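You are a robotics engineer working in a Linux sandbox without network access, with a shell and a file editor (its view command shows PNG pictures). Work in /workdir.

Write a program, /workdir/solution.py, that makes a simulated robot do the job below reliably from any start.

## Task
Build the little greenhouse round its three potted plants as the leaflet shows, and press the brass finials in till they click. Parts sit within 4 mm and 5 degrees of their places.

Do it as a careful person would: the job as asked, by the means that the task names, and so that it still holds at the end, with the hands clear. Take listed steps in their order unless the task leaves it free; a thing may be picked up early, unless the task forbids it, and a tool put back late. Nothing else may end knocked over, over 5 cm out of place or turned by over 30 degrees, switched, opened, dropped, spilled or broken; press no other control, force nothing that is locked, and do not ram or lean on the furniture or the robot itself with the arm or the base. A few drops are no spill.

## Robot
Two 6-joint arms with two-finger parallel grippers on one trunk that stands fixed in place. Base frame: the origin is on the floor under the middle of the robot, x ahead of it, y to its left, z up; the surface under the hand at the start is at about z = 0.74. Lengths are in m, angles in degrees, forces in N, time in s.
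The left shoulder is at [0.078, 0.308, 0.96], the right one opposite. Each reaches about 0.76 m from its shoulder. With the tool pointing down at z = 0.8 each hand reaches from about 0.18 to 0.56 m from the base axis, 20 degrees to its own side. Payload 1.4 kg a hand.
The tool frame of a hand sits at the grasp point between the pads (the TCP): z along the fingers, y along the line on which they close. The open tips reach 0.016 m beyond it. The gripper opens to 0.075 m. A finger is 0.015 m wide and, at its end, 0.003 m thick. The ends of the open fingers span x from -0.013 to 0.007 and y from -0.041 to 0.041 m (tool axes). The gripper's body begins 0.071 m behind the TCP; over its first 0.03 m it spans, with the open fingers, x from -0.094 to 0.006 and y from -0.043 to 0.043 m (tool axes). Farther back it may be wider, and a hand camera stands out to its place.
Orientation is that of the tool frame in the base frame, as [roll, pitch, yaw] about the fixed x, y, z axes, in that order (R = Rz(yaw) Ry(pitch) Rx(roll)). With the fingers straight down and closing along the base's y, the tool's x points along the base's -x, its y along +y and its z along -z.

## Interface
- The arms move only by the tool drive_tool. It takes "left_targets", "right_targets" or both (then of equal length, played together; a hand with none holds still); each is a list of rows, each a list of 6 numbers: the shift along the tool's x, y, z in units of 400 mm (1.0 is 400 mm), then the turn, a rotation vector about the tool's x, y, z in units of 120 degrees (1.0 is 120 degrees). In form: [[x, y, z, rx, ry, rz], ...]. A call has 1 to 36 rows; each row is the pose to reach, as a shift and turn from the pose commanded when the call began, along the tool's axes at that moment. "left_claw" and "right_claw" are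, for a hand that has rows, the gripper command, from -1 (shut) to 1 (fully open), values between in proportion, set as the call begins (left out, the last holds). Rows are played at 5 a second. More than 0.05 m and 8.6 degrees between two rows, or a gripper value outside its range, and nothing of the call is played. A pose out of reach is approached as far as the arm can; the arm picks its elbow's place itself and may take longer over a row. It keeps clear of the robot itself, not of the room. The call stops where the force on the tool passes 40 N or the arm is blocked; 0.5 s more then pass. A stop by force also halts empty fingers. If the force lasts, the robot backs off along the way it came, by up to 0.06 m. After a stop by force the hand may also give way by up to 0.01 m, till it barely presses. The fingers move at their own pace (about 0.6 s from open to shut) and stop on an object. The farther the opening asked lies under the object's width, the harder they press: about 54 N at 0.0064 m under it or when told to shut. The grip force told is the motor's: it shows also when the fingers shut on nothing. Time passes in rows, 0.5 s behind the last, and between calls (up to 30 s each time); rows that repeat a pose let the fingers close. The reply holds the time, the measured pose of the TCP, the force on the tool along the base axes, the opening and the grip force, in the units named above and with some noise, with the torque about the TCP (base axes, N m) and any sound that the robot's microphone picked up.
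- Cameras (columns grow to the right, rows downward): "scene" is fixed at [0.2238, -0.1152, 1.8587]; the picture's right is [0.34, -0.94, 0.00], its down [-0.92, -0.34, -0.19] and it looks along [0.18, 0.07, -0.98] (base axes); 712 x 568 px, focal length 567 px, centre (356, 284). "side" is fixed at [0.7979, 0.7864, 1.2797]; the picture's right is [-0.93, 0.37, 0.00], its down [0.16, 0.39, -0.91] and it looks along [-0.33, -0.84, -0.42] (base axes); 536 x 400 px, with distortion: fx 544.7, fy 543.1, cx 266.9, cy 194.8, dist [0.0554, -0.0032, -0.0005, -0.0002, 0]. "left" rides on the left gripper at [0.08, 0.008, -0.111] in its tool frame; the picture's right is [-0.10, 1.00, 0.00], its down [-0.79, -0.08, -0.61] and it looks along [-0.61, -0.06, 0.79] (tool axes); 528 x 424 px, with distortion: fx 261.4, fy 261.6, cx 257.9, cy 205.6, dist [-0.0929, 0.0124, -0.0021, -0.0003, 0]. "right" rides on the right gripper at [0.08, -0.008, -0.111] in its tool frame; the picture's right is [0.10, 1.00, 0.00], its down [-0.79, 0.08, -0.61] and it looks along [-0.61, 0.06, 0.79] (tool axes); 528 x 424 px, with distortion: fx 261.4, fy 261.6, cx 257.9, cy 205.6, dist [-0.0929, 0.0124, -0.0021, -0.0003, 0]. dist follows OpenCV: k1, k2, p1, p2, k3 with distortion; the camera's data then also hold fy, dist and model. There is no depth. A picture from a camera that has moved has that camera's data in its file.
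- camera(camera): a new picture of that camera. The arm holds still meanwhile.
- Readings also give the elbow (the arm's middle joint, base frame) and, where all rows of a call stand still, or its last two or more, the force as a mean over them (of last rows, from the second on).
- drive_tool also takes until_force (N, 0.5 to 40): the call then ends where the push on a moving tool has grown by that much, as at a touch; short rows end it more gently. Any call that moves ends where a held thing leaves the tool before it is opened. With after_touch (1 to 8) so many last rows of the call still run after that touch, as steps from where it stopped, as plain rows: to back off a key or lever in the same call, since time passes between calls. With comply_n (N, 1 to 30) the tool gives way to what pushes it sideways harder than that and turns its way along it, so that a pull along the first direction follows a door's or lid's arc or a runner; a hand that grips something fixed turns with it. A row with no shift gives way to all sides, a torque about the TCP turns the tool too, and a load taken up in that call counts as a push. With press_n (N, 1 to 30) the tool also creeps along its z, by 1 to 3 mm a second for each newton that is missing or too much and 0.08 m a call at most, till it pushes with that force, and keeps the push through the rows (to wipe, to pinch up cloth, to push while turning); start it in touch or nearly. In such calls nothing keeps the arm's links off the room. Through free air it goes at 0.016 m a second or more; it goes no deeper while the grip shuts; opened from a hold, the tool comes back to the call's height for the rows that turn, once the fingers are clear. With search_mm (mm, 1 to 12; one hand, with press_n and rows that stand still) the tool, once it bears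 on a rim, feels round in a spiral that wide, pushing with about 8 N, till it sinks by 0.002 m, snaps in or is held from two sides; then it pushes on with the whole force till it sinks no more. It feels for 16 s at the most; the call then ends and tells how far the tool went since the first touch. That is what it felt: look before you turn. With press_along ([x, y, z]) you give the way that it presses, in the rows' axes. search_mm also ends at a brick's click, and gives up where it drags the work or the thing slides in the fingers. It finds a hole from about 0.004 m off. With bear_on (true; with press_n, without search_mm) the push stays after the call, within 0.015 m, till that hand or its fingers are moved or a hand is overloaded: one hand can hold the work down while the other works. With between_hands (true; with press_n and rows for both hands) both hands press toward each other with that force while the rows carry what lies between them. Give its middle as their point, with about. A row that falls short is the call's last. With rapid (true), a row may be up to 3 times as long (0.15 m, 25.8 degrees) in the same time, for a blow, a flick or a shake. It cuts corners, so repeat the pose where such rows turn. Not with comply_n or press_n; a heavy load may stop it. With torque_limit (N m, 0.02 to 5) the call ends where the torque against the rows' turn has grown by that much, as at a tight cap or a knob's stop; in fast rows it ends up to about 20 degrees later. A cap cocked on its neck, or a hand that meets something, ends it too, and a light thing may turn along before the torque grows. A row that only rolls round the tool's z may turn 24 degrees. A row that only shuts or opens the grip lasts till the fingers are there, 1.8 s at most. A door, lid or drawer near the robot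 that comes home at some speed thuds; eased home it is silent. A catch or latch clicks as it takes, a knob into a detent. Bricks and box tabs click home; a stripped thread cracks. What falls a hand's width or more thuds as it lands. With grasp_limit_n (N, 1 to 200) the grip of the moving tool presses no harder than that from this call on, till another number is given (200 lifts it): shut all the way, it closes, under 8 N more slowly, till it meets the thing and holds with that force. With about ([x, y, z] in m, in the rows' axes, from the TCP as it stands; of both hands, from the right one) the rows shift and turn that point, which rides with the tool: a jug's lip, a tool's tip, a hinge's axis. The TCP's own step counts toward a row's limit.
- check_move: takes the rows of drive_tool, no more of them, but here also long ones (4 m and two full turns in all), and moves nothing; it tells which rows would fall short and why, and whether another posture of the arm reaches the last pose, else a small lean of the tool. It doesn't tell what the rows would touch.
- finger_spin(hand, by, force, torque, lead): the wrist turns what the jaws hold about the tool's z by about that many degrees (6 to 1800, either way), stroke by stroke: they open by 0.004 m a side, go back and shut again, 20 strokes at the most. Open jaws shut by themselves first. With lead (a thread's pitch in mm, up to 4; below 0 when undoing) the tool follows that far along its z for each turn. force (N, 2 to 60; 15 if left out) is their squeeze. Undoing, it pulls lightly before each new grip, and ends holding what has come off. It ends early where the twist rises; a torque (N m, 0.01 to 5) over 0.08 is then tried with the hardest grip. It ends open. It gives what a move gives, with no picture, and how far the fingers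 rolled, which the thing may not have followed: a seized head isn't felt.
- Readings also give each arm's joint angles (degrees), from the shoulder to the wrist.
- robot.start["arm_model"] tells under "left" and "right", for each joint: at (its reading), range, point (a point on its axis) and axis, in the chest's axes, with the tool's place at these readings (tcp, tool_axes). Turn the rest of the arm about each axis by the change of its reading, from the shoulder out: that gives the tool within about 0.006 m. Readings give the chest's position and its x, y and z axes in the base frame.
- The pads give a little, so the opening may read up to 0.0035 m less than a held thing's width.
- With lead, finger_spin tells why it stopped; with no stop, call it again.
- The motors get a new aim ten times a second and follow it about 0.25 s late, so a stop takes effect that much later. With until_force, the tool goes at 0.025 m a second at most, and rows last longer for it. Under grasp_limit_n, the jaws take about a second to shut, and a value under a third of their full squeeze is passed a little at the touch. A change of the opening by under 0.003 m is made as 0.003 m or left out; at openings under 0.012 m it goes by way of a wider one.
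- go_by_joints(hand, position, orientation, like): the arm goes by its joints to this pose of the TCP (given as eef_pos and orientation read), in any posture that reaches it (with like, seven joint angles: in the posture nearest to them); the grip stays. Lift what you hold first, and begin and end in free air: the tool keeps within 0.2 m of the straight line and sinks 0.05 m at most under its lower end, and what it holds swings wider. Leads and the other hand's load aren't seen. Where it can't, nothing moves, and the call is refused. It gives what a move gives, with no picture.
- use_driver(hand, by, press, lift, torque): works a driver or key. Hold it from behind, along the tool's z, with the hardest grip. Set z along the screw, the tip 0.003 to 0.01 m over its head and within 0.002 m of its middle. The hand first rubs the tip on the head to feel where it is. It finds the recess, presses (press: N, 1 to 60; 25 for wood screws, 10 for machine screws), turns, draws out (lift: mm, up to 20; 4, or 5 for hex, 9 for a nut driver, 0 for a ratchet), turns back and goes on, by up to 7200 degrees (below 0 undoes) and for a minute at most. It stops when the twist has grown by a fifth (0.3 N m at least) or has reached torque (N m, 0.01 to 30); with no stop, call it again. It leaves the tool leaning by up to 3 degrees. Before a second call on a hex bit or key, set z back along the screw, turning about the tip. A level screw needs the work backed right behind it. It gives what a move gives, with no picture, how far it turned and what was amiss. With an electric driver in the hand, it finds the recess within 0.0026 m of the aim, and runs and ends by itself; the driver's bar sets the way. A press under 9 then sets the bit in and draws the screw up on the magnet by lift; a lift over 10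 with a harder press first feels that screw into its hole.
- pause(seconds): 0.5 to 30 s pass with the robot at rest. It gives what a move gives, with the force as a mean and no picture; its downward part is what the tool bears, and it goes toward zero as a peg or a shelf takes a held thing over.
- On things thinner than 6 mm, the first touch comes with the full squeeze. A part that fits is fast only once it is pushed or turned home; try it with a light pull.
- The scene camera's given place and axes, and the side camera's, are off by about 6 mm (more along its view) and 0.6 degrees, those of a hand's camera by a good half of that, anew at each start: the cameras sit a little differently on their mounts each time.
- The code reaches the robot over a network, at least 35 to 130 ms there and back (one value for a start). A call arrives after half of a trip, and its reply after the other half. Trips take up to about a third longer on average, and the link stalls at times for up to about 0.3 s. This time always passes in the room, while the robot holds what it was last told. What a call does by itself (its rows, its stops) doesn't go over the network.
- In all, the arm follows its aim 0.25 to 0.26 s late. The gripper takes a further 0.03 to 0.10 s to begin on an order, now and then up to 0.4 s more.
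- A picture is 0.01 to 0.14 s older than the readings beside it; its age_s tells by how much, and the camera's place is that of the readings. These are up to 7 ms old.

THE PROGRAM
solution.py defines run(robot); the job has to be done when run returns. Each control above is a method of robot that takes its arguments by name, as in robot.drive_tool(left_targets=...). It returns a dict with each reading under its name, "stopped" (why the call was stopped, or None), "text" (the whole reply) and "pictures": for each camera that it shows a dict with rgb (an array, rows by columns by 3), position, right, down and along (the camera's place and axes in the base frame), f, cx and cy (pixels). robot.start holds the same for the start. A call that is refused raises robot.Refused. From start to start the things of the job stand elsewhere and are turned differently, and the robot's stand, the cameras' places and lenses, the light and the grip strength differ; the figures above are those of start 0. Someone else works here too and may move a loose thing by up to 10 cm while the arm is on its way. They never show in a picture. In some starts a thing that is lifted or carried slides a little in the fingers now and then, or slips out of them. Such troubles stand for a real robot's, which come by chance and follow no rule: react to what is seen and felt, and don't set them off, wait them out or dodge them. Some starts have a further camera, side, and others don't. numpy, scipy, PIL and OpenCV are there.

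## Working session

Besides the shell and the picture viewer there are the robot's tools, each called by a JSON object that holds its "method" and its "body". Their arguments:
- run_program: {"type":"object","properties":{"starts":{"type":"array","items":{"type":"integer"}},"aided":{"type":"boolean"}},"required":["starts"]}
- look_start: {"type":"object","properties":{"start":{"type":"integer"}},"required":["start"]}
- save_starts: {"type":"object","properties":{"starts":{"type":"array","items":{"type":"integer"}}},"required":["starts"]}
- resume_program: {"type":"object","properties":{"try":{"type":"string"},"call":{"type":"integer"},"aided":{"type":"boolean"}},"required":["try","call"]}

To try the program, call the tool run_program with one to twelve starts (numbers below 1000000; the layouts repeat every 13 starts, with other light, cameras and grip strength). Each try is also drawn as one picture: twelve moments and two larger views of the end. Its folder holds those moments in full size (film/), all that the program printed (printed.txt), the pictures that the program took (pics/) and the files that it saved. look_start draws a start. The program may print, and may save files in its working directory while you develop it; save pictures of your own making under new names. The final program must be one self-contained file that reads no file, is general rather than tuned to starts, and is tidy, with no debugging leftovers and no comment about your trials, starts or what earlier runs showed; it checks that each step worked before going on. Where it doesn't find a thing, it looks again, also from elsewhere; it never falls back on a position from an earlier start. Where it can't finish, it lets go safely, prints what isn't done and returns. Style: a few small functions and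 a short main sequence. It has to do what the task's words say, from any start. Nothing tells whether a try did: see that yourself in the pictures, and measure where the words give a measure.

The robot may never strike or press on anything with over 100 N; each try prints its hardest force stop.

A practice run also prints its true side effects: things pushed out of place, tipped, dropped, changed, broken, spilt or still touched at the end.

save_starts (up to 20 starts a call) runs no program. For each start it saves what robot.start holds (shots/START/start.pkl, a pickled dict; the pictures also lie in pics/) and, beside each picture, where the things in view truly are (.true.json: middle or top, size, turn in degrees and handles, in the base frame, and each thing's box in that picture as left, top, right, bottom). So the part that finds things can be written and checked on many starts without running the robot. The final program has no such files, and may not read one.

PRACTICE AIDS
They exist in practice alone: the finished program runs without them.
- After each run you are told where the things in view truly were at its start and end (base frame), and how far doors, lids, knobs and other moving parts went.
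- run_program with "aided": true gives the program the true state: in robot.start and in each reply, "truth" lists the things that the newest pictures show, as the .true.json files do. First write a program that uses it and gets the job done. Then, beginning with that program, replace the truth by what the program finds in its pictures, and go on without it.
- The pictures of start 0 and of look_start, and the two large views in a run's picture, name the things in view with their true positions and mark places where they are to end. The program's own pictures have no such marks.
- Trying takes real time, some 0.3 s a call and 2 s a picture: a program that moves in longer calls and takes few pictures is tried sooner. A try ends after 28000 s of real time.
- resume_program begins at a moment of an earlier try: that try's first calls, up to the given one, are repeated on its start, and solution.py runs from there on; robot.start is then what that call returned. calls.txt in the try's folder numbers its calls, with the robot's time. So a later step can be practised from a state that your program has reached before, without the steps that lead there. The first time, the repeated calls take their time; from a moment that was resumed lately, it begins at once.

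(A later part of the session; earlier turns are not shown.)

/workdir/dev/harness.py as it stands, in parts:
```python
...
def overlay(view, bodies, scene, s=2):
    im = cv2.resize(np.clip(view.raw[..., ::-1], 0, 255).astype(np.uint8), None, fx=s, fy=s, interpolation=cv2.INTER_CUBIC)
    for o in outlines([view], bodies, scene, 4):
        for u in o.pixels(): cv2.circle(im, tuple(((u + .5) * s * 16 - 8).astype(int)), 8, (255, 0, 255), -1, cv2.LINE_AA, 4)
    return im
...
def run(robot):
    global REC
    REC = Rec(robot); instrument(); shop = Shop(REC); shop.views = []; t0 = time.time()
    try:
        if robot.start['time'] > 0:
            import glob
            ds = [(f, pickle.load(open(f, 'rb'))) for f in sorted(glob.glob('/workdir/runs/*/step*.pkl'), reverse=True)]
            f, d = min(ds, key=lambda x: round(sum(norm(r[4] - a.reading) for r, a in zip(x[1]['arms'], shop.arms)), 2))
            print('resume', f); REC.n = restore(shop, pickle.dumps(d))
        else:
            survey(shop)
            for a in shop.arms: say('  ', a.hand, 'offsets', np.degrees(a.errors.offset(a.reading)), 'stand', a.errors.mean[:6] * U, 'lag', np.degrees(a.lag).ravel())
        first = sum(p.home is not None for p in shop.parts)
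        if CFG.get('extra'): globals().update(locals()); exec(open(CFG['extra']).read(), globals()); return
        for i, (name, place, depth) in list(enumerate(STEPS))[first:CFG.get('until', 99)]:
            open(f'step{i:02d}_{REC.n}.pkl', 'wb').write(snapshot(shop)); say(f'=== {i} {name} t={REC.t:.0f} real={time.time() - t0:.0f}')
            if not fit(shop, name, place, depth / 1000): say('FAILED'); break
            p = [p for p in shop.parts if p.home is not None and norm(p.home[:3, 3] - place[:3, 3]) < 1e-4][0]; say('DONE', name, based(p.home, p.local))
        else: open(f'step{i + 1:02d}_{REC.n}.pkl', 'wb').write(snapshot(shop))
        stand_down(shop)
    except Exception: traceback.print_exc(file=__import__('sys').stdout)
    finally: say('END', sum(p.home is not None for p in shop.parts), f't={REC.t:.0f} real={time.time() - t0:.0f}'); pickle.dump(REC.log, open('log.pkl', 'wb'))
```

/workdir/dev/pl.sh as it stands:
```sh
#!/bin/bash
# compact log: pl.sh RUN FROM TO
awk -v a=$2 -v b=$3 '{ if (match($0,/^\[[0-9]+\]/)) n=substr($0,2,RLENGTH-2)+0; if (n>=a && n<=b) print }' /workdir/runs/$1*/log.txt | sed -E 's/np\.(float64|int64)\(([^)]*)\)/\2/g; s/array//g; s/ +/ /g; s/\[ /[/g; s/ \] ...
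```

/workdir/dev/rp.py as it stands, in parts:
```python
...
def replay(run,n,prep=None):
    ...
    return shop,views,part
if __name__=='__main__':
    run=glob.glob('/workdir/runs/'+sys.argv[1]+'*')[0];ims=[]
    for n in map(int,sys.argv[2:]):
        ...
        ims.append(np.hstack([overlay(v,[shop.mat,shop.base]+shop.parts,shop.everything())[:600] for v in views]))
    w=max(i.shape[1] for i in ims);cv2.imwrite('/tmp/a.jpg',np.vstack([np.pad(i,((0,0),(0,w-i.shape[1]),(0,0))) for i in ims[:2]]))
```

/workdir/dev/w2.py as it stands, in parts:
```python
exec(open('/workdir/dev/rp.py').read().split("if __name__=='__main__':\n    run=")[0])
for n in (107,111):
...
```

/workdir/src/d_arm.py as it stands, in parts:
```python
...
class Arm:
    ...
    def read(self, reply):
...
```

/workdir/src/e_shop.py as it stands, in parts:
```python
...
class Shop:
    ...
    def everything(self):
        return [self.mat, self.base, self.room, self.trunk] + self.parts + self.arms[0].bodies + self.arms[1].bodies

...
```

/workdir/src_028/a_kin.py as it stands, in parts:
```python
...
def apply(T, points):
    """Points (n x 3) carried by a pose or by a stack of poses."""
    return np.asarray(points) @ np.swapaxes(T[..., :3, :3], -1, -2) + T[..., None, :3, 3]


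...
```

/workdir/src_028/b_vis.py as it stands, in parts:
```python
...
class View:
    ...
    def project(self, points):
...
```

```bash
cd /workdir && for s in 14 22 18 24; do echo "-- $s"; grep -h TRIAL runs/030_start$s/log.txt | sed -E 's/^\[[0-9]+\] +TRIAL //; s/\[ +/[/g; s/ +/ /g; s/-?0\.( |\])/0\1/g; s/\.( |\])/\1/g; s/ base 0\.[0-5]//; s/ slid 0\.[0-9] 0\.[0-9]//' | awk '{k=$1; $1=""; if(k!=p){printf "\n%s:",k; p=k}; printf "%s;", $0}' | sed -E 's/direct at \[[^]]*\]/ok/g'; echo; done; grep -h FEEL runs/030_start14/log.txt | head -2 | cut -c1-400
```

```text
-- 14

post: [0 0] wipe 3.2->-1.1 7s at [0.8 -0.4]; [0 1] feel 3.7->-9.3 19s at [1.7 -0.4] base 0.7; [1 0] wipe 4.3->5.3 7s at [4 -2.1]; [0 -2] feel 5.8->5.5 19s at [8.5 -10.7]; [-2 0] wipe 4.4->0.6 8s at [-0.1 -0.4]; [0 2] ok; [2 0] wipe 4.8->1.4 7s at [1 0.5]; [-2.1 -2.1] ok; [2.1 2.1] wipe 5.4->5.7 7s at [5.5 0.1];
wide: [0 0] ok; [0 1] ok; [1 0] ok; [0 -2] ok; [-2 0] ok; [0 2] feel 2.9->-74.8 13s at [0.1 0.6]; [2 0] wipe 3.0->0.5 7s at [0.2 1.5]; [-2.1 -2.1] feel 4.8->4.9 18s at [1.9 -12.6]; [2.1 2.1] ok;
narrow: [0 0] ok; [0 1] ok; [1 0] ok; [0 -2] ok; [-2 0] ok; [0 2] feel 4.8->-74.3 13s at [2.4 0.2]; [2 0] ok; [-2.1 -2.1] feel 4.2->4.5 18s at [13 -12.7] slid 1.1 0.1; [2.1 2.1] ok;
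eaves: [0 0] ok; [0 1] ok; [1 0] ok; [0 -2] ok; [-2 0] ok; [0 2] ok; [2 0] ok; [-2.1 -2.1] feel 3.8->-2.3 15s at [5 -0.9] slid 0.9 3.0; [2.1 2.1] ok;
gable: [0 0] ok; [0 1] feel 4.0->-5.4 10s at [-2 -0.1]; [1 0] ok; [0 -2] feel 4.1->-4.1 8s at [4.7 0.1] base 0.7; [-2 0] ok; [0 2] feel 4.0->4.2 18s at [2.2 1.9]; [2 0] ok; [-2.1 -2.1] feel 4.2->-5.2 19s at [5.3 0.8]; [2.1 2.1] wipe 4.3->4.6 7s at [5.9 4 ];
ridge: [0 0] ok; [0 1] ok; [1 0] ok; [0 -2] ok; [-2 0] ok; [0 2] ok; [2 0] ok; [-2.1 -2.1] ok; [2.1 2.1] wipe 3.9->0.7 7s at [1.7 1.9];
finial: [0 0] ok; [0 1] ok; [1 0] ok; [0 -2] ok; [-2 0] wipe 3.9->2.7 7s at [0.2 0 ]; [0 2] feel 4.6->-43.6 13s at [6.1 -11.2] base 1.0; [2 0] ok; [-2.1 -2.1] ok; [2.1 2.1] ok;
-- 22

post: [0 0] feel 3.4->-9.8 4s at [1.4 -0.2]; [0 1] wipe 3.3->4.8 7s at [0.8 -1.4]; [1 0] ok; [0 -2] wipe 3.9->5.7 7s at [2.8 -3.6]; [-2 0] feel 3.9->-10.4 5s at [-0.1 -0.7]; [0 2] wipe 4.5->2.7 7s at [1 0.1]; [2 0] feel 4.2->-9.5 12s at [1.1 -0.1]; [-2.1 -2.1] wipe 4.1->5.7 7s at [1.3 -3.6]; [2.1 2.1] feel 4.6->4.6 18s at [6.5 1 ];
wide: [0 0] ok; [0 1] ok; [1 0] ok; [0 -2] ok; [-2 0] feel 4.0->-74.0 19s at [-2.6 -4.5]; [0 2] ok; [2 0] ok; [-2.1 -2.1] ok; [2.1 2.1] ok;
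narrow: [0 0] ok; [0 1] ok; [1 0] ok; [0 -2] wipe 4.0->5.1 7s at [2.4 -3.5] slid 1.4 0.4; [-2 0] ok; [0 2] wipe 4.0->-4.0 7s at [-1.1 2.1]; [2 0] ok; [-2.1 -2.1] ok; [2.1 2.1] ok;
eaves: [0 0] ok; [0 1] ok; [1 0] ok; [0 -2] ok; [-2 0] feel 4.5->4.8 18s at [-3.8 5.2]; [0 2] ok; [2 0] ok; [-2.1 -2.1] ok; [2.1 2.1] feel 5.1->-10.2 6s at [0.2 0.4];
gable: [0 0] ok; [0 1] ok; [1 0] ok; [0 -2] wipe 4.0->5.3 7s at [1.4 -4.1]; [-2 0] ok; [0 2] wipe 4.9->0.6 8s at [-0.5 1.4]; [2 0] feel 3.4->-4.5 19s at [3.5 0.3] base 0.6 slid 1.1 1.2; [-2.1 -2.1] wipe 5.3->6.1 7s at [-1.4 -3.2]; [2.1 2.1] feel 4.0->5.2 18s at [3.8 5 ];
ridge: [0 0] ok; [0 1] ok slid 2.0 1.2; [1 0] ok slid 1.1 0.9; [0 -2] ok; [-2 0] ok; [0 2] ok; [2 0] ok; [-2.1 -2.1] ok; [2.1 2.1] feel 2.8->0.2 10s at [-0.6 8.2];
finial: [0 0] feel 4.1->-35.9 10s at [1.5 -10.7] base 1.4; [0 1] wipe 2.6->5.3 7s at [3.1 -0.6]; [1 0] ok; [0 -2] wipe 5.1->4.4 7s at [1.4 -3.7] base 0.6; [-2 0] feel 7.2->-11.8 8s at [0.7 -3.7]; [0 2] wipe 4.3->5.3 7s at [2.5 2.7]; [2 0] feel 2.9->-40.0 10s at [2.9 -11.6]; [-2.1 -2.1] wipe 2.7->2.3 8s at [-0.9 -3.8]; [2.1 2.1] feel 6.6->-36.5 12s at [-0.5 -9.6] slid 0.4 1.2;
-- 18

post: [0 0] wipe 4.3->8.2 7s at [2 -0.8]; [0 1] ok; [1 0] wipe 4.4->6.2 7s at [4.3 0 ]; [0 -2] feel 4.1->4.3 19s at [6.1 -9.6]; [-2 0] wipe 4.8->6.9 7s at [1.5 -2.6]; [0 2] feel 4.2->-10.1 8s at [2.9 -0.2] slid 1.8 1.3; [2 0] wipe 3.2->4.0 7s at [3 0.9]; [-2.1 -2.1] feel 3.9->3.4 19s at [3.5 -6.5] slid 2.2 1.5; [2.1 2.1] wipe 4.0->4.0 7s at [1.4 0.4];
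wide: [0 0] wipe 4.3->4.0 7s at [0.7 -1.4]; [0 1] ok; [1 0] ok; [0 -2] ok; [-2 0] wipe 4.6->-3.6 7s at [-4.4 2.7]; [0 2] ok; [2 0] ok; [-2.1 -2.1] ok; [2.1 2.1] ok;
narrow: [0 0] wipe 3.5->4.4 7s at [0.9 -0.7] base 0.9; [0 1] ok; [1 0] ok; [0 -2] feel 2.8->3.6 18s at [11 -4.7]; [-2 0] wipe 3.3->-0.0 7s at [-2.5 0.2]; [0 2] ok; [2 0] ok; [-2.1 -2.1] feel 3.1->5.2 18s at [14 -10.2]; [2.1 2.1] ok;
eaves: [0 0] ok base 0.7; [0 1] ok; [1 0] ok; [0 -2] ok; [-2 0] wipe 3.8->-1.6 7s at [-1.6 0.6] slid 0.5 1.4; [0 2] ok; [2 0] ok; [-2.1 -2.1] feel 5.0->9.1 18s at [0.6 -2.7] slid 0.5 2.8; [2.1 2.1] ok;
gable: [0 0] ok; [0 1] ok base 1.6 slid 1.3 0.4; [1 0] ok; [0 -2] feel 6.2->7.5 18s at [3.1 -1.7] base 0.6 slid 1.4 0.1; [-2 0] ok; [0 2] feel 5.4->7.1 18s at [4 4]; [2 0] wipe 3.7->5.8 7s at [5.9 3 ]; [-2.1 -2.1] feel 5.9->-3.0 3s at [0.1 -1.1]; [2.1 2.1] wipe 5.3->6.0 7s at [3.6 6.4];
ridge: [0 0] ok base 0.8 slid 2.2 0.9; [0 1] ok slid 2.2 0.9; [1 0] wipe 4.3->4.1 7s at [0.5 1.5] slid 2.3 0.8; [0 -2] ok slid 2.3 0.8; [-2 0] wipe 4.9->3.4 7s at [-0.9 1.6]; [0 2] ok slid 2.6 0.9; [2 0] ok slid 2.4 0.9; [-2.1 -2.1] ok; [2.1 2.1] ok;
finial: [0 0] ok; [0 1] ok; [1 0] ok; [0 -2] ok; [-2 0] wipe 3.0->0.5 7s at [1.1 1 ]; [0 2] feel 2.6->-0.3 10s at [0.7 0.2]; [2 0] ok; [-2.1 -2.1] feel 2.5->-5.6 19s at [-1 -4.7]; [2.1 2.1] wipe 8.7->6.3 7s at [2.5 3.3];
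-- 24

post: [0 0] feel 4.5->-9.3 5s at [1.1 -0.3]; [0 1] wipe 3.1->-0.5 7s at [0.1 1.1]; [1 0] feel 4.9->-10.0 7s at [1.3 0.5]; [0 -2] wipe 5.2->2.0 7s at [-0.1 -0.9]; [-2 0] feel 3.0->-9.9 20s at [1.9 1.5] base 0.7; [0 2] wipe 5.5->1.6 7s at [0.8 2.6]; [2 0] feel 5.1->-9.4 7s at [1.1 0.7]; [-2.1 -2.1] wipe 6.0->5.5 8s at [-1.3 -2.4]; [2.1 2.1] feel 6.3->5.3 18s at [9.7 0.2];
wide: [0 0] feel 4.3->4.2 18s at [5.4 -2.3]; [0 1] wipe 4.7->4.8 7s at [5.8 3.1]; [1 0] feel 4.6->3.9 18s at [11.8 1.6] slid 1.0 0.4; [0 -2] wipe 4.3->4.1 7s at [5.8 4.3]; [-2 0] feel 5.1->4.1 18s at [12.8 3.4] slid 1.0 0.6; [0 2] wipe 5.0->4.9 7s at [5.6 7.1]; [2 0] feel 4.5->3.9 18s at [16 5.1] slid 1.2 0.5; [-2.1 -2.1] wipe 4.6->4.3 8s at [6.6 4.7]; [2.1 2.1] feel 4.8->4.4 18s at [13.5 3.7];
narrow: [0 0] ok; [0 1] ok; [1 0] ok; [0 -2] wipe 4.7->5.2 7s at [1.1 -2.8]; [-2 0] ok; [0 2] ok; [2 0] ok; [-2.1 -2.1] wipe 4.9->6.1 7s at [0.1 -2.9]; [2.1 2.1] ok;
eaves: [0 0] ok; [0 1] ok; [1 0] ok; [0 -2] ok; [-2 0] ok; [0 2] ok; [2 0] ok; [-2.1 -2.1] wipe 4.1->-2.6 8s at [-3.5 -0.7]; [2.1 2.1] feel 5.2->11.0 18s at [5.5 -2 ] slid 0.7 2.6;
gable: [0 0] ok; [0 1] ok; [1 0] ok; [0 -2] wipe 4.4->5.4 7s at [2.4 -0.7]; [-2 0] feel 3.9->-5.2 5s at [-0.1 0.7]; [0 2] ok; [2 0] feel 4.0->5.1 18s at [10.5 -1.9] base 1.0; [-2.1 -2.1] wipe 5.5->6.2 7s at [-2.4 -1.4]; [2.1 2.1] feel 4.3->7.1 18s at [4 1.5];
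ridge: [0 0] ok; [0 1] ok; [1 0] ok; [0 -2] ok; [-2 0] feel 4.2->-5.4 19s at [0.6 2.6] base 0.8 slid 2.5 5.0; [0 2] wipe 4.2->1.8 7s at [-3.9 3 ]; [2 0] feel 2.5->2.0 18s at [2.8 4.2] base 0.6 slid 1.3 3.3; [-2.1 -2.1] ok; [2.1 2.1] ok;
finial: [0 0] ok; [0 1] wipe 3.9->4.1 7s at [0.2 2 ]; [1 0] feel 4.3->-4.0 9s at [4.4 -2.9]; [0 -2] ok; [-2 0] feel 4.0->0.4 9s at [0.4 -3.4]; [0 2] wipe 3.6->3.7 8s at [-1 4]; [2 0] feel 3.7->-1.0 9s at [4.9 -2.9]; [-2.1 -2.1] wipe 3.8->-0.7 7s at [-2.4 -2.2]; [2.1 2.1] feel 3.9->0.8 10s at [4.7 0.8];
[78]   FEEL None ["left joints allow a turn about the tool's z of: [40.0, -70.0]", 'the left tool went since the first touch: [0.0012, -0.0002, 0.0]']
[105]   FEEL None ["left joints allow a turn about the tool's z of: [160.0, -70.0]", 'the left tool went since the first touch: [-0.0002, 0.0003, -0.0003]']
```

```bash
cd /workdir && dev/pl.sh 030_start18 630 770 | grep -v -E "search|peer|stock|blur|settle True" | cut -c1-125 | awk 'NR<=48'; grep -n -E "=== 8|TRIAL wide" runs/030_start24/log.txt | cut -c1-30 | head -3
```

```text
[630] dip 5.6 [0.3 -0.5 -1.1] F [-3.4 5.3 1.3]
[634] push 2.0 [0.5 -0.2 -3.2 -0.1 0 0] F [-0.6 1.5 3.1] op 2.8
[638] push 2.0 [-0.4 -1.1 -2.8 0 0 -0.1] F [1.4 -0.3 3.9] op 2.8
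[642] push 2.0 [0.3 0.1 -2.5 0.1 0.1 0] F [0.3 1.6 4.1] op 2.8
[646] push 2.0 [0 0.2 -1.4 0.2 0 0.1] F [2.3 -1.3 5.2] op 2.8
[648] push 4.0 [4.1 2.6 -7.2 -0.1 0 0.7] F [2. 0.9 5.1] op 2.8
[652] push 2.0 [0.1 -0.8 -2.6 -0.1 -0.1 0] F [-0.4 1.3 3.7] op 2.8
[654] push 4.0 [-5.7 1.9 -29.4 2. 3.2 -0.7] F [1.2 -0.3 2.4] op 2.8
[655] sink True 24 [[-0.2, -5.0, 1.2], [-0.3, -4.3, -0.8]] F [0.9 -1.8 1.1]
[657] look l [0.7 1.5 -0.8] r [-0.9 0.2 0.2] narrow 0.66 [-0.3 5.6 -0.1 4.2 -0.1 0.4]
[659] A setback: the narrow does not go in.
[659] set_in_place ('left', 'opening', 2.0, 'tilt', 58.0, 'drop', 0.009)
[665] look l [-0.4 0.2 -0.7] r [-4. 2.1 0.2] narrow 0.86 [0.1 -1.3 2.6 0.6 -0.1 -0.5]
[670] look l [0 0.7 0.1] r [-0.5 -0.5 0.6] narrow 0.77 [-0.1 -0.2 -0.1 0 0.1 0.1]
[671] dip 12.4 [-0.1 -0.4 -12.4] F [-0.6 0.9 0.8]
[674] look l [-0.3 0.6 -1.7] r [-0.1 -0.2 -0.1] narrow 0.81 [0 -0.2 0.3 -0.1 0.1 0]
[675] dip 9.7 [0.4 -1.5 -6.5] F [-1.7 1.9 2.6]
[676] dip 5.2 [0.4 0 -0.5] F [-2. 3.1 2.2]
[677] dip 6.8 [0.2 0.1 -0.1] F [-1.2 2.2 1.7]
[678] push 2.0 [0.3 -0.5 -0.6 -0.1 -0.1 0] F [0.1 -0.9 6.3] op 2.0
[680] push 4.0 [-0.5 -0.4 -1.4 0.1 0.1 -0.1] F [-0.5 -0.8 7.] op 2.0
[681] sink True 4 [[-2.3, 1.3, -2.0], [-2.3, 2.0, -2.2]] F [0.9 -1.9 2.7]
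[685] push 2.0 [0.8 1.1 -4.1 0.1 -0.1 0.3] F [-1.7 1.8 3.4] op 2.8
[689] push 2.0 [-4.1 4.2 -20.5 2. 2.2 -0.4] F [-1.1 2.4 0.6] op 2.8
[692] sink True 10 [[-0.8, -0.7, 0.7], [-0.8, -0.4, 0.9]] F [0.2 -0.6 1.1]
[695] look l [0.2 1.3 -1.3] r [-0.2 0.4 -0.4] narrow 0.78 [0.3 4.2 0.4 3.5 0 0.5]
[697] A setback: the narrow does not go in.
[697] set_in_place ('left', 'opening', 2.0, 'tilt', 62.0, 'drop', 0.009)
[703] look l [-0.1 0.3 -0.5] r [-1.5 -0.2 0.5] narrow 0.78 [-0.3 0.4 0.4 -0.2 0 -0.5]
[709] look l [-1.1 -0.7 -0.9] r [-0.3 0 0.1] narrow 0.80 [0 0 0.1 0.1 0 0]
[714] dip 14.5 [1.1 0.3 -20.2] F [-0.1 2.1 0.2]
[716] dip 12.2 [0.3 0.5 -17.2] F [-1.4 2.8 -0.2]
[720] sink True 3 [[-0.6, -0.9, 3.4], [-0.6, -0.7, 3.4]] F [-0.8 -1.4 1.6]
[723] look l [-0.6 0.7 -1.] r [-0.2 0.1 0] narrow 0.78 [0 -1.6 0.1 0 0 0.2]
[730] push 2.0 [-0.5 0.1 -1.5 0.2 0.1 -0.1] F [-1.3 0 5.1] op 2.8
[734] push 2.0 [-0.7 -0.4 -1. 0.1 0 -0.1] F [-1.3 2.3 5.5] op 2.8
[736] push 4.0 [0.1 -0.7 -1.5 -0.2 -0.1 -0.2] F [-0.4 1.8 6.9] op 2.8
[737] sink False 14 [[-5.0, 3.5, -6.4], [-5.0, 3.6, -4.7]] F [-0.9 0.1 4.3]
[740] look l [-0.2 1.7 1.3] r [-0.4 0.3 -0.7] narrow 0.81 [0.2 3.5 -0.5 3.4 -0.1 0.2]
[743] push 2.0 [-1.4 -0.5 -2.3 0.1 0.3 -0.3] F [0.4 1.6 5.4] op 2.8
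[745] push 4.0 [-0.4 -0.2 -1.8 0 0.2 -0.2] F [0.8 -0.6 7.4] op 2.8
[746] sink False 6 [[-5.0, -0.5, -9.9], [-5.0, 0.5, -8.3]] F [-0.3 -0.9 3.9]
[749] look l [0 0.5 0.1] r [-0.2 0.1 -0.3] narrow 0.86 [0.1 4.9 -1.1 3.3 0.1 0.1]
[752] push 2.0 [-0.7 0.1 -1.9 0.1 0.2 -0.1] F [0.2 0.8 5.1] op 2.8
[754] push 4.0 [-0.2 -0.6 -1.5 -0.2 0.1 -0.2] F [0.7 0.3 7.5] op 2.8
[755] sink False 6 [[-5.7, -0.8, -11.8], [-5.7, 0.2, -10.1]] F [0.8 0.8 2.9]
[757] look l [0.3 0.9 0.2] r [-0.1 0 0.1] narrow 0.79 [0.3 4.1 -0.7 2.8 0.1 -0.1]
[759] A setback: the narrow does not go in.
142:[288] === 8 wide t=500
180:[417]   TRIAL wide [0. 0.]
190:[471]   TRIAL wide [0. 1.]
```

```bash
cd /workdir && cat > dev/z.py <<'EOF'
"""zoomed crops round the wanted part after the look: z.py RUN N... ; raw left, overlay right"""
exec(open('/workdir/dev/rp.py').read().split("if __name__=='__main__':\n    run=")[0])
run=glob.glob('/workdir/runs/'+sys.argv[1]+'*')[0];tiles=[];S=380
for n in map(int,sys.argv[2:]):
    shop,views,part=replay(run,n)
    for v in views:
        uv=v.project(apply(part.pose,np.vstack([part.shape.middle,part.kind.feet])));c=np.clip(uv.mean(0),(60,60),(468,364));h=int(np.clip(np.abs(uv-c).max()*1.5,45,150))
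        o=overlay(v,[shop.base]+shop.parts,shop.everything(),4);r=cv2.resize(np.clip(v.raw[...,::-1],0,255).astype(np.uint8),None,fx=4,fy=4,interpolation=cv2.INTER_CUBIC)
        for im in (r,o):
            t=cv2.resize(cv2.getRectSubPix(im,(8*h,8*h),tuple(c*4)),(S,S),interpolation=cv2.INTER_AREA);cv2.putText(t,str(n),(5,20),0,.6,(0,255,255),2);tiles.append(t)
tiles+=[0*tiles[0]]*(-len(tiles)%4)
cv2.imwrite('/tmp/a.jpg',np.vstack([np.hstack(tiles[i:i+4]) for i in range(0,len(tiles),4)]))
EOF
sed -i "s/8, (255, 0, 255), -1/4 * s, (255, 0, 255), -1/" dev/harness.py; python dev/z.py 029_start22 577 585 593 | cut -c1-150
```

```text
577 narrow 0.57 [(np.float64(0.31), 23), (np.float64(0.62), 158)] [-1.9  0.7  0.4 -0.4 -0.6  0. ] 1.3s
585 narrow 0.72 [(np.float64(0.72), 56)] [ 8.6  0.1 -0.1  0.1  0.   6.9] 0.7s
593 narrow 0.26 [(np.float64(0.18), 34)] [0. 0. 0. 0. 0. 0.] 0.8s
```

View /tmp/a.jpg

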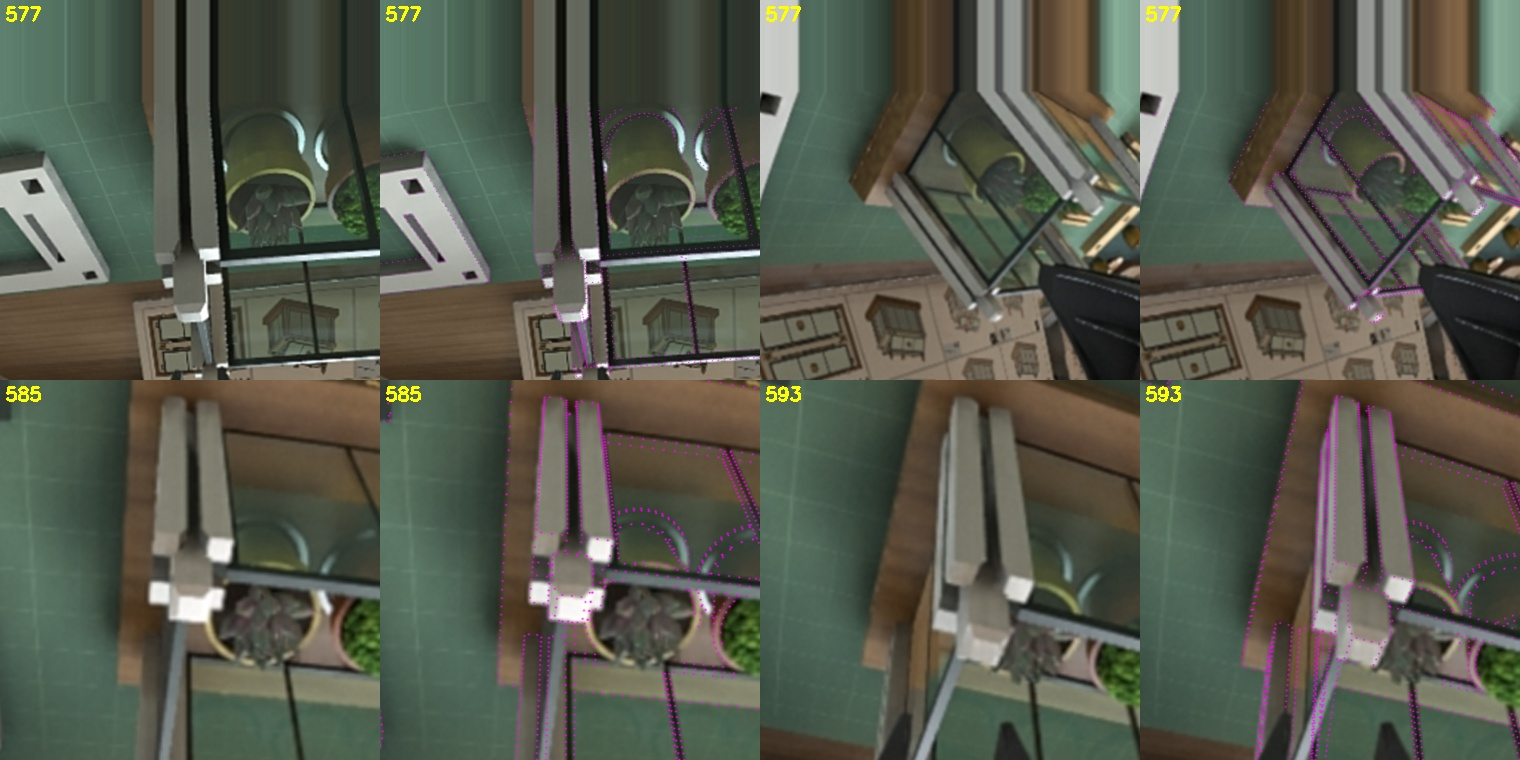

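```bash
cd /workdir && sed -i 's/part.kind.feet\])));c=/part.kind.feet])[1:]));c=/' dev/z.py && python dev/z.py 029_start22 658 748 | cut -c1-150;  dev/pl.sh 029_start22 750 1065 | grep -E "look|setback|take|set_in|sink True|DONE" | cut -c1-125 | awk 'NR>22 && NR<=62'
```

```text
658 narrow 0.78 [(np.float64(0.62), 134), (np.float64(0.87), 207)] [-0.   0.1 -0.   0.   0.   0. ] 0.8s
748 narrow 0.77 [(np.float64(0.62), 133), (np.float64(0.85), 214)] [-0.1 -0.5  0.7 -0.   0.   0. ] 0.8s
[971] take ('narrow', 'right', 'at', ([-1. , -81.7, 22.7]), 'tilt', 15.0, 'skew', 0, ([0 , 14.1, 95.7]))
[974] look r [0.2 1.4 2.1] narrow 0.07 [0 0 0 0 0 0]
[975] look r [0 0 0] narrow 0.14 [0 0 0 0 0 0]
[975] A setback: the narrow is not where it was seen.
[978] look r [0.4 2.3 0.6] 
[982] DONE narrow [-1.1 -0.8 0.1 -0.2 0 -0.6]
[983] take ('narrow', 'left', 'at', ([-45.9, 225. , 0]), 'tilt', 15.0, 'skew', 0, ([0 , -2.1, 95.7]))
[986] look l [0.4 -4.2 0.1] narrow 0.82 [-0.2 0.1 0 0 0.1 0.4]
[988] look l [-0.2 -1.1 0.4] narrow 0.88 [0 0 0.1 -0.1 0 0.1]
[990] look l [1.2 -1.2 0.2] narrow 0.81 [0 0.1 0 0 0 0]
[992] look l [-0.6 -0.6 -0.3] narrow 0.79 [0.1 0 0.1 0.1 0.1 0]
[994] look l [0.8 -0.1 0.5] narrow 0.85 [0 0 0.1 0 -0.1 0]
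[998] set_in_place ('left', 'opening', 2.0, 'tilt', 15.0, 'drop', 0.0)
[1004] look l [-1.4 0.2 0.9] r [0.1 -0.9 -0.3] narrow 0.84 [0 0.2 0 0.2 0.3 0]
[1015] look l [-0.6 -0.3 0.3] r [0 0 0] narrow 0.77 [0.1 0.1 0 0 -0.1 0]
[1025] look l [-0.2 -0.1 0.1] r [-0.1 0 -0.1] narrow 0.74 [0 0 0.1 0 0 0]
[1030] sink True 3 [[0.0, -0.5, 0.3], [0.0, -0.7, 0.2]] F [5.8 -3.4 0.3]
[1033] look l [-0.6 -0.3 -0.2] r [0 -0.2 0] narrow 0.76 [0 0.5 0.1 0.3 0 0]
[1039] sink True 6 [[0.4, -0.1, 0.1], [0.4, -0.1, 0.4]] F [0.1 0.2 0.5]
[1042] look l [-0.6 -0.1 0.3] r [-0.1 -0.1 -0.1] narrow 0.74 [0 0.2 0 -0.2 0 -0.1]
[1046] look l [-0.6 0.2 0] r [0 0 0] narrow 0.76 [-2.7 0.4 -1.3 -0.1 -0.3 -2.6]
[1051] take ('narrow', 'left', 'at', ([0.3, 82.6, 20.1]), 'tilt', 15.0, 'skew', 0, ([0 , -2.1, 95.7]))
[1054] look l [-0.9 -0.5 0.4] narrow 0.24 [0 0 0 0 0 0]
[1055] look l [-0.1 0 0] narrow 0.24 [0 0 0 0 0 0]
[1055] A setback: the narrow is not where it was seen.
[1058] look l [0.7 1.3 0.4] 
[1062] DONE narrow [0.2 0.8 0.7 0.2 -0.8 1.2]
[1063] take ('eaves', 'right', 'at', ([65.1, -255.7, 0.3]), 'tilt', 7.0, 'skew', 0, ([-46. , -1.4, 17.9]))
```

View /tmp/a.jpg

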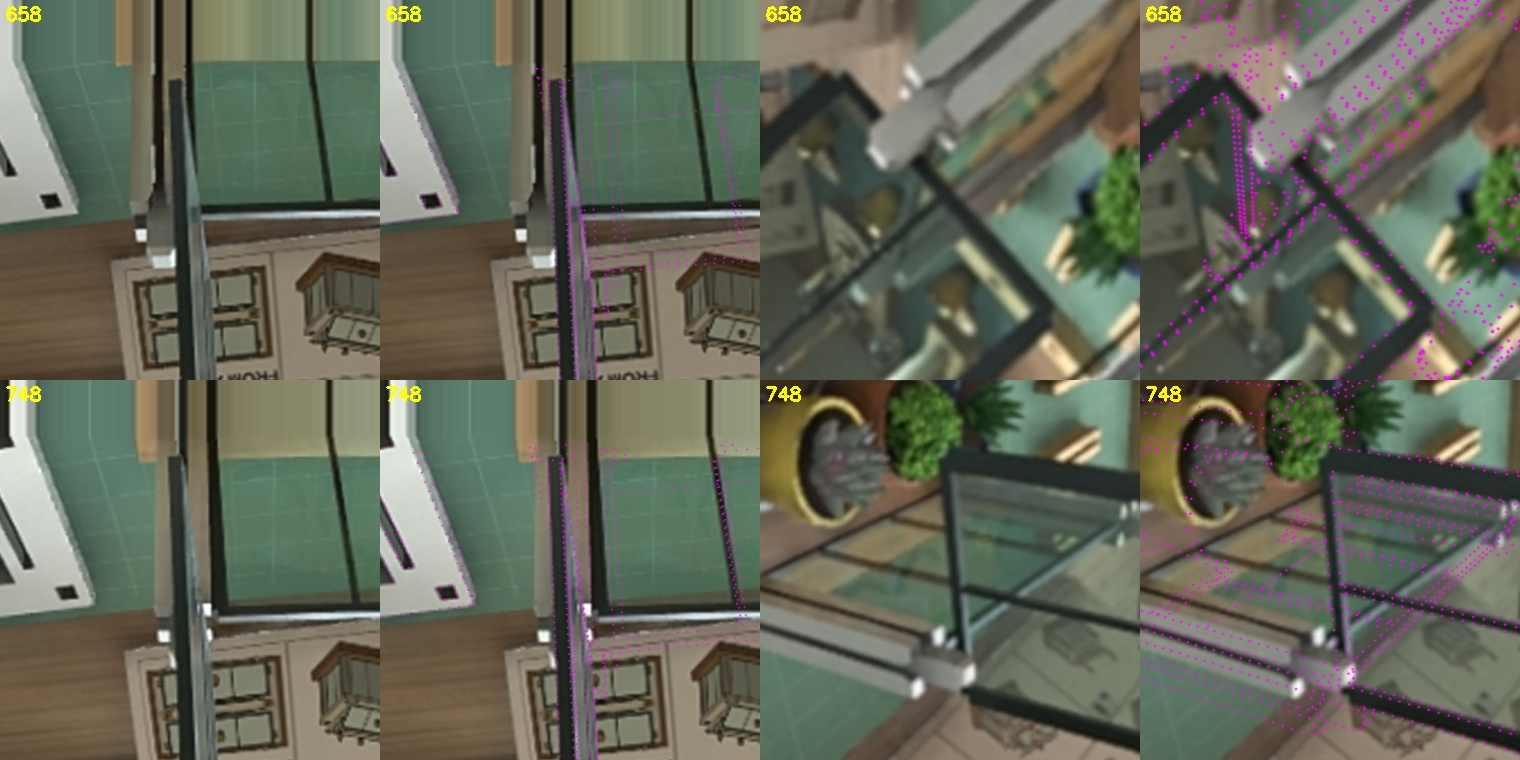

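```bash
cd /workdir && cat src/b_vis.py
```

```text
# ---------------------------------------------------------------- solid models and fitting them to pictures

COLOURS = dict(white=(205, 205, 196), mat=(94, 128, 107), wood=(178, 140, 92), table=(135, 110, 85), hole=(45, 38, 30),
               frame=(48, 60, 56), brass=(150, 120, 55), grey=(150, 148, 148), finger=(45, 46, 50), blue=(68, 102, 155),
               red=(155, 97, 67), yellow=(188, 172, 78), glass=(1, 1, 1), unknown=(130, 120, 105), paper=(165, 160, 150),
               clutter=(1, 1, 1), aloe=(52, 76, 44), moss=(82, 132, 54), houseleek=(95, 99, 88))
MATERIAL = {name: i for i, name in enumerate(COLOURS)}  # from clutter on, things whose outlines are of no use


def tones(rgb):
    """Colour as log brightness (played down, since shade changes it) and two log colour ratios."""
    r, g, b = np.moveaxis(np.log(np.asarray(rgb, np.float32) + 12), -1, 0)
    return np.stack([0.15 * (r + g + b), r - g, 0.7 * (b - 0.5 * (r + g))], -1)


TONES = tones(list(COLOURS.values()))


class Shape:
    """A union of convex solids, each a (lower outline, upper outline, material) in mm. Glass is felt but not seen."""

    def __init__(self, solids):
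        planes, edges = [], []
        for a, b, material in solids:
            a, b = a / 1000, b / 1000
            a2, b2 = np.roll(a, -1, 0), np.roll(b, -1, 0)
            normals = unit(np.vstack([np.cross(b2 - a, b - a2), np.cross(a, a2).sum(0), np.cross(b, b2).sum(0)]))
            points = np.vstack([a, a[0], b[0]])
            normals *= np.sign(((points - np.vstack([a, b]).mean(0)) * normals).sum(1))[:, None]
            normals = np.vstack([normals] + [n for n in np.r_[np.eye(3), -np.eye(3)] if (normals @ n).max() < 0.97])
            planes.append(np.c_[normals, (normals @ np.vstack([a, b]).T).max(1)])
            edges += [np.stack(pair, 1) for pair in ((a, a2), (b, b2), (a, b)) if material != "glass"]
        self.starts = np.cumsum([0] + [len(p) for p in planes[:-1]])
        self.owner = np.repeat(np.arange(len(planes)), [len(p) for p in planes])
        self.planes, self.edges = np.vstack(planes), np.vstack(edges)
        self.material = np.array([MATERIAL[m] for _, _, m in solids])
        self.corners = np.vstack([np.vstack(solid[:2]) for solid in solids]) / 1000
        self.low, self.high = self.corners.min(0), self.corners.max(0)
        self.middle = (self.low + self.high) / 2

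    def cast(self, origin, rays):
        """Distance to the first solid on each ray, and the plane that is met there."""
        slope = rays @ self.planes[:, :3].T
        t = (self.planes[:, 3] - self.planes[:, :3] @ origin) / np.where(np.abs(slope) < 1e-9, 1e-9, slope)
        entering = np.where(slope <= -1e-9, t, -np.inf)
        enter = np.maximum.reduceat(entering, self.starts, 1)
        leave = np.minimum.reduceat(np.where(slope > -1e-9, t, np.inf), self.starts, 1)
        enter[(enter > leave) | (enter < 0) | (self.material == MATERIAL["glass"])] = np.inf
        first = enter.argmin(1)
        return enter.min(1), np.where(self.owner == first[:, None], entering, -np.inf).argmax(1)

    def distance(self, points):
        """How far points lie outside the shape, at least; negative inside."""
        heights = self.planes[:, :3].astype(np.float32) @ points.T.astype(np.float32) - self.planes[:, 3:].astype(np.float32)
        return np.min([part.max(0) for part in np.split(heights, self.starts[1:])], 0)


def slab(outline, lo, hi, material, axis=2):
    """A convex outline drawn out along an axis."""
    outline = np.asarray(outline, float)
    return np.insert(outline, axis, lo, 1), np.insert(outline, axis, hi, 1), material


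def rectangle(x0, x1, y0, y1):
    return np.array([[x0, y0], [x1, y0], [x1, y1], [x0, y1]], float)


def block(x, y, wx, wy, z0, z1, material):
    return slab(rectangle(x - wx / 2, x + wx / 2, y - wy / 2, y + wy / 2), z0, z1, material)


def circle(x, y, radius, n=16):
    angles = (np.arange(n) + 0.5) * 2 * np.pi / n
    return np.c_[np.cos(angles), np.sin(angles)] * radius * 2 / (1 + np.cos(np.pi / n)) + (x, y)


def turned(profile, material, outline=circle(0, 0, 1)):
    """Stacked cones through a list of (height, radius)."""
    return [(np.insert(outline * r0, 2, z0, 1), np.insert(outline * r1, 2, z1, 1), material)
            for (z0, r0), (z1, r1) in zip(profile, profile[1:]) if z1 > z0]


class Body:
    """Something with a pose in its parent's frame, and a doubt (covariance of shift and turn) about that pose."""

    def __init__(self, name, shape=None, parent=None, local=None):
        self.name, self.shape = name, shape
        self.put(parent, np.eye(4) if local is None else local)

    def put(self, parent, local, doubt=None):
        self.parent, self.local, self.expected, self.doubt = parent, local.copy(), local.copy(), doubt

    @property
    def pose(self):
        return self.local if self.parent is None else self.parent.pose @ self.local

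    def hangs_on(self, other):
        return self is other or (self.parent is not None and self.parent.hangs_on(other))


def doubt(millimetres, degrees):
    return np.diag(np.r_[np.ones(3) * millimetres / 1000, np.radians(np.ones(3) * degrees)] ** 2)


def cast(bodies, origin, rays):
    """Distance, material and surface normal of what each ray meets first."""
    depth = np.full(len(rays), np.inf)
    material = np.full(len(rays), MATERIAL["unknown"])
    normal = np.zeros((len(rays), 3))
    for body in bodies:
        T, shape = body.pose, body.shape
        o, d = (origin - T[:3, 3]) @ T[:3, :3], rays @ T[:3, :3] + 1e-12
        t0, t1 = (shape.low - o) / d, (shape.high - o) / d
        near = np.flatnonzero(np.maximum(np.minimum(t0, t1).max(1), 0) <= np.minimum(np.maximum(t0, t1).min(1), depth))
        if len(near):
            t, plane = shape.cast(o, d[near])
            hit = t < depth[near]
            near, plane = near[hit], plane[hit]
            depth[near], material[near] = t[hit], shape.material[shape.owner[plane]]
            normal[near] = shape.planes[plane, :3] @ T[:3, :3].T
    return depth, material, normal


def sample(image, uv):
    flat = uv.reshape(len(uv), -1, 2).astype(np.float32)
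    return cv2.remap(image, flat, None, cv2.INTER_LINEAR, borderMode=cv2.BORDER_REPLICATE).reshape(*uv.shape[:-1], -1)


class View:
    """A picture, its lens, and the body that stands for its camera."""

    def __init__(self, picture, eye):
        self.eye, self.lost = eye, False
        self.rgb = cv2.GaussianBlur(picture["rgb"].astype(np.float32), (0, 0), 0.6)
        self.tones = tones(self.rgb)
        self.focal = np.array([picture["f"], picture.get("fy", picture["f"])])
        self.centre = np.array([picture["cx"], picture["cy"]]) - 0.5
        self.dist = np.array(picture.get("dist", np.zeros(5)), float)
        self.size = np.array(self.rgb.shape[1::-1])

    def project(self, points):
        T = self.eye.pose
        c = (points - T[:3, 3]) @ T[:3, :3]
        x, y = np.moveaxis(c[..., :2] / np.maximum(c[..., 2:], 1e-4), -1, 0)
        k1, k2, p1, p2, _ = self.dist
        r2 = np.minimum(x * x + y * y, 3)
        radial = 1 + r2 * (k1 + k2 * r2)
        x, y = np.clip(x, -3, 3), np.clip(y, -3, 3)
        bent = [x * radial + 2 * p1 * x * y + p2 * (r2 + 2 * x * x), y * radial + p1 * (r2 + 2 * y * y) + 2 * p2 * x * y]
        return np.stack(bent, -1) * self.focal + self.centre

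    def rays(self, uv):
        flat = ((np.asarray(uv, float) - self.centre) / self.focal).reshape(-1, 1, 2)
        rays = np.c_[cv2.undistortPoints(flat, np.eye(3), self.dist)[:, 0], np.ones(len(flat))]
        return rays / np.linalg.norm(rays, axis=1, keepdims=True) @ self.eye.pose[:3, :3].T

    def inside(self, uv, border=4):
        return np.all((uv > border) & (uv < self.size - 1 - border), -1)


class Outline:
    """Points on the edges of a body that a view should show, with the change of tone expected across them."""

    def __init__(self, view, body, scene, spacing=4.0):
        self.view, self.body = view, body
        T, origin, edges = body.pose, view.eye.pose[:3, 3], body.shape.edges
        ends = apply(T, edges)
        span = ends[:, 1] - ends[:, 0]
        part = np.clip(((origin - ends[:, 0]) * span).sum(1) / np.maximum((span * span).sum(1), 1e-12), 0, 1)
        distance = np.linalg.norm(ends[:, 0] + part[:, None] * span - origin, axis=1)
        count = np.minimum(np.linalg.norm(span, axis=1) / distance * view.focal[0] / spacing + 0.75, 120).astype(int)
        edge = np.repeat(np.arange(len(edges)), count)
        along = (np.arange(len(edge)) - np.repeat(np.cumsum(count) - count, count) + 0.5) / count[edge]
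        points = ends[edge, 0] + along[:, None] * span[edge]
        uv = view.project(points)
        tangent = view.project(points + span[edge] * (0.25 / count[edge])[:, None]) - uv
        length = np.linalg.norm(tangent, axis=1)
        keep = view.inside(uv) & (length > spacing / 20)
        points, uv = points[keep], uv[keep]
        normal = tangent[keep, ::-1] * (-1, 1) / length[keep, None]
        keep, change, sure = self.visible(points, uv, normal, scene) if len(uv) else (np.zeros(0, bool), np.zeros((0, 3)), np.zeros(0))
        self.points, self.normal = apply(inv(T), points[keep]), normal[keep]
        self.change, self.sure = change[keep], sure[keep]
        self.share = 1 / np.maximum(0.5 * (norm(uv[keep, None] - uv[keep]) < 0.9 * spacing).sum(1), 1)
        self.worth = self.sure * self.share
        self.leeway = np.clip(0.0006 * view.focal[0] / norm(points[keep] - origin), 1.2, 2.0)

    def visible(self, points, uv, normal, scene):
        view, origin = self.view, self.view.eye.pose[:3, 3]
        distance = np.linalg.norm(points - origin, axis=1)
        rays = (points - origin) / distance[:, None]
        aside = view.rays(uv + normal) - view.rays(uv)
        both = np.vstack([rays - 0.25 * aside, rays + 0.25 * aside])
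        depth, material, facing = (a.reshape(2, len(uv), *a.shape[1:]) for a in cast(scene, origin, both))
        near = np.minimum(depth, 9) - distance
        off_plane = np.abs(near * (facing * rays).sum(2))
        own = (off_plane < 0.0017 * distance) & (np.abs(near) < 0.06 * distance)
        keep = own.any(0) & (own | (near > 0)).all(0)
        keep &= np.all(material < MATERIAL["clutter"], 0)
        alike = material[0] == material[1]
        keep &= ~alike | ((facing[0] * facing[1]).sum(1) < 0.8) | (off_plane.max(0) > 0.003)
        tone = TONES[material]
        tone[..., 0] += 0.13 * facing[..., 2]
        change = tone[1] - tone[0]
        size = np.linalg.norm(change, axis=1)
        sure = np.where(alike, 0.3, np.where(np.any(material >= MATERIAL["unknown"], 0), 0.5, 1)) * np.clip(size / 0.25, 0.1, 1)
        return keep, change / np.maximum(size, 1e-6)[:, None], sure

    def thinned(self, every):
        few = copy.copy(self)
        for name in ("points", "normal", "change", "sure", "worth"):
            setattr(few, name, getattr(self, name)[::every])
        return few

    def pixels(self):
        return self.view.project(apply(self.body.pose, self.points))

    def likeness(self, uv):
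        """How much the picture looks like each edge at the pixels given for it (points x tries x 2)."""
        step = 1.5 * self.normal[:, None]
        change = sample(self.view.tones, uv + step) - sample(self.view.tones, uv - step)
        size = np.linalg.norm(change, axis=2)
        agree = np.maximum((change * self.change[:, None]).sum(2), 0)
        sure = self.sure[:, None]
        return (sure * agree + (1 - sure) * 0.4 * size) / (size + 0.12)

    def measure(self, reach):
        """Where the picture has each edge, in pixels along its normal, and the weight of that finding."""
        uv, n = self.pixels(), self.normal[:, None]
        offsets = np.arange(-reach - 1, reach + 1.01, 0.5)
        line = uv[:, None] + offsets[:, None] * n
        colour = sum(sample(self.view.rgb, line + k * n[..., ::-1] * (1, -1)) for k in (-1.2, 0, 1.2)) / 3
        slope = np.linalg.norm(colour[:, 2:] - colour[:, :-2], axis=2)
        before, here, after = slope[:, :-2], slope[:, 1:-1], slope[:, 2:]
        score = self.likeness(line[:, 2:-2]) * ((here >= before) & (here > after)) * here / (here + 3)
        best = (score * np.exp(-(offsets[2:-2] / reach) ** 2)).argmax(1)
        a, b, c, score = (v[np.arange(len(uv)), best] for v in (before, here, after, score))
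        found = offsets[2:-2][best] + 0.25 * np.clip((c - a) / np.maximum(2 * b - a - c, 1e-6), -1, 1)
        self.target = (uv * self.normal).sum(1) + found
        self.found, self.weight = score > 0.2, self.share * score ** 2

    def misses(self):
        return self.target - (self.pixels() * self.normal).sum(1)

    def motion(self, free):
        """Pixel motion of the points for a small shift and turn of each free body (points x 2 x unknowns)."""
        points = apply(self.body.pose, self.points)
        uv = self.view.project(points)
        by_shift = np.stack([self.view.project(points + 1e-5 * e) - uv for e in np.eye(3)], -1) / 1e-5
        columns = np.zeros((len(uv), 2, 6 * len(free)))
        for i, body in enumerate(free):
            sign = int(self.body.hangs_on(body)) - int(self.view.eye.hangs_on(body))
            if sign:
                T = body.pose
                by_turn = np.cross((points - T[:3, 3])[:, None], by_shift)
                columns[..., 6 * i:6 * i + 6] = sign * np.concatenate([by_shift @ T[:3, :3], by_turn @ T[:3, :3]], 2)
        return columns


def support(lines):
    """The share of some outlines that the pictures bear out."""
    for o in lines:
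        o.measure(2.0)
    good = sum(o.worth @ ((np.abs(o.misses()) < o.leeway) & o.found) for o in lines)
    return good / (sum(o.worth.sum() for o in lines) + 2)


def outlines(views, bodies, scene, spacing=4.0):
    found = [Outline(view, body, scene, spacing) for view in views for body in bodies]
    return [o for o in found if len(o.points) > 2]


def rough_fit(body, lines, unsure=None):
    """Try poses on a grid within the body's doubt, along the motions that show most, and keep the best."""
    if not lines:
        return
    root = np.linalg.cholesky(body.doubt if unsure is None else unsure)
    motions = [o.motion([body]) @ root for o in lines]
    across = np.vstack([np.einsum("ni,nij->nj", o.normal, m) * np.sqrt(o.worth)[:, None] for o, m in zip(lines, motions)])
    _, spread, modes = np.linalg.svd(across / np.sqrt(sum(o.worth.sum() for o in lines)), full_matrices=False)
    every = 1 + sum(len(o.points) for o in lines) // 250
    some, best = [(o.thinned(every), m[::every]) for o, m in zip(lines, motions)], np.zeros((1, 6))
    for group, width, most, keep in (((0, 1, 2), 3.0, 11, 40), ((0, 1, 2), 0.18, 2, 6), ((3, 4), 3.0, 8, 3), ((0, 1, 2), 0.5, 3, 1)):
        if max(group) < len(spread):
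            steps = [np.linspace(-width, width, 2 * int(min(width * spread[k] / 0.7, most)) + 1) * (width * spread[k] > 0.7) for k in group]
            tries = (best[:, None] + np.stack(np.meshgrid(*steps), -1).reshape(-1, len(group)) @ modes[list(group)]).reshape(-1, 6)
            score = sum(o.likeness(o.pixels()[:, None] + (m @ tries.T).transpose(0, 2, 1)).T @ o.worth for o, m in some)
            best = tries[np.argsort(score * (0.008 * (tries ** 2).sum(1) - 1))[:keep]]
    body.local = body.local @ nudge(root @ best[0])


def fine_fit(free, lines, reaches=(4.0, 3.0, 2.0)):
    """Robust least squares on the edges and the doubts; gives the covariance that is left."""
    prior = np.zeros((6 * len(free),) * 2)
    for i, body in enumerate(free):
        prior[6 * i:6 * i + 6, 6 * i:6 * i + 6] = np.linalg.inv(body.doubt)
    for reach in reaches:
        for o in lines:
            o.measure(reach)
        slopes = [np.einsum("ni,nij->nj", o.normal, o.motion(free)) for o in lines]
        for scale in (reach / 2, reach / 3, reach / 4):
            H, g = prior.copy(), -prior @ np.concatenate([twist_of(inv(b.expected) @ b.local) for b in free])
            for o, J in zip(lines, slopes):
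                miss = o.misses()
                w = o.weight / (1 + (miss / scale) ** 2) * 1.5
                H += J.T @ (J * w[:, None])
                g += J.T @ (miss * w)
            step = np.linalg.solve(H, g)
            for i, body in enumerate(free):
                body.local = body.local @ nudge(step[6 * i:6 * i + 6])
    return np.linalg.inv(H)
```

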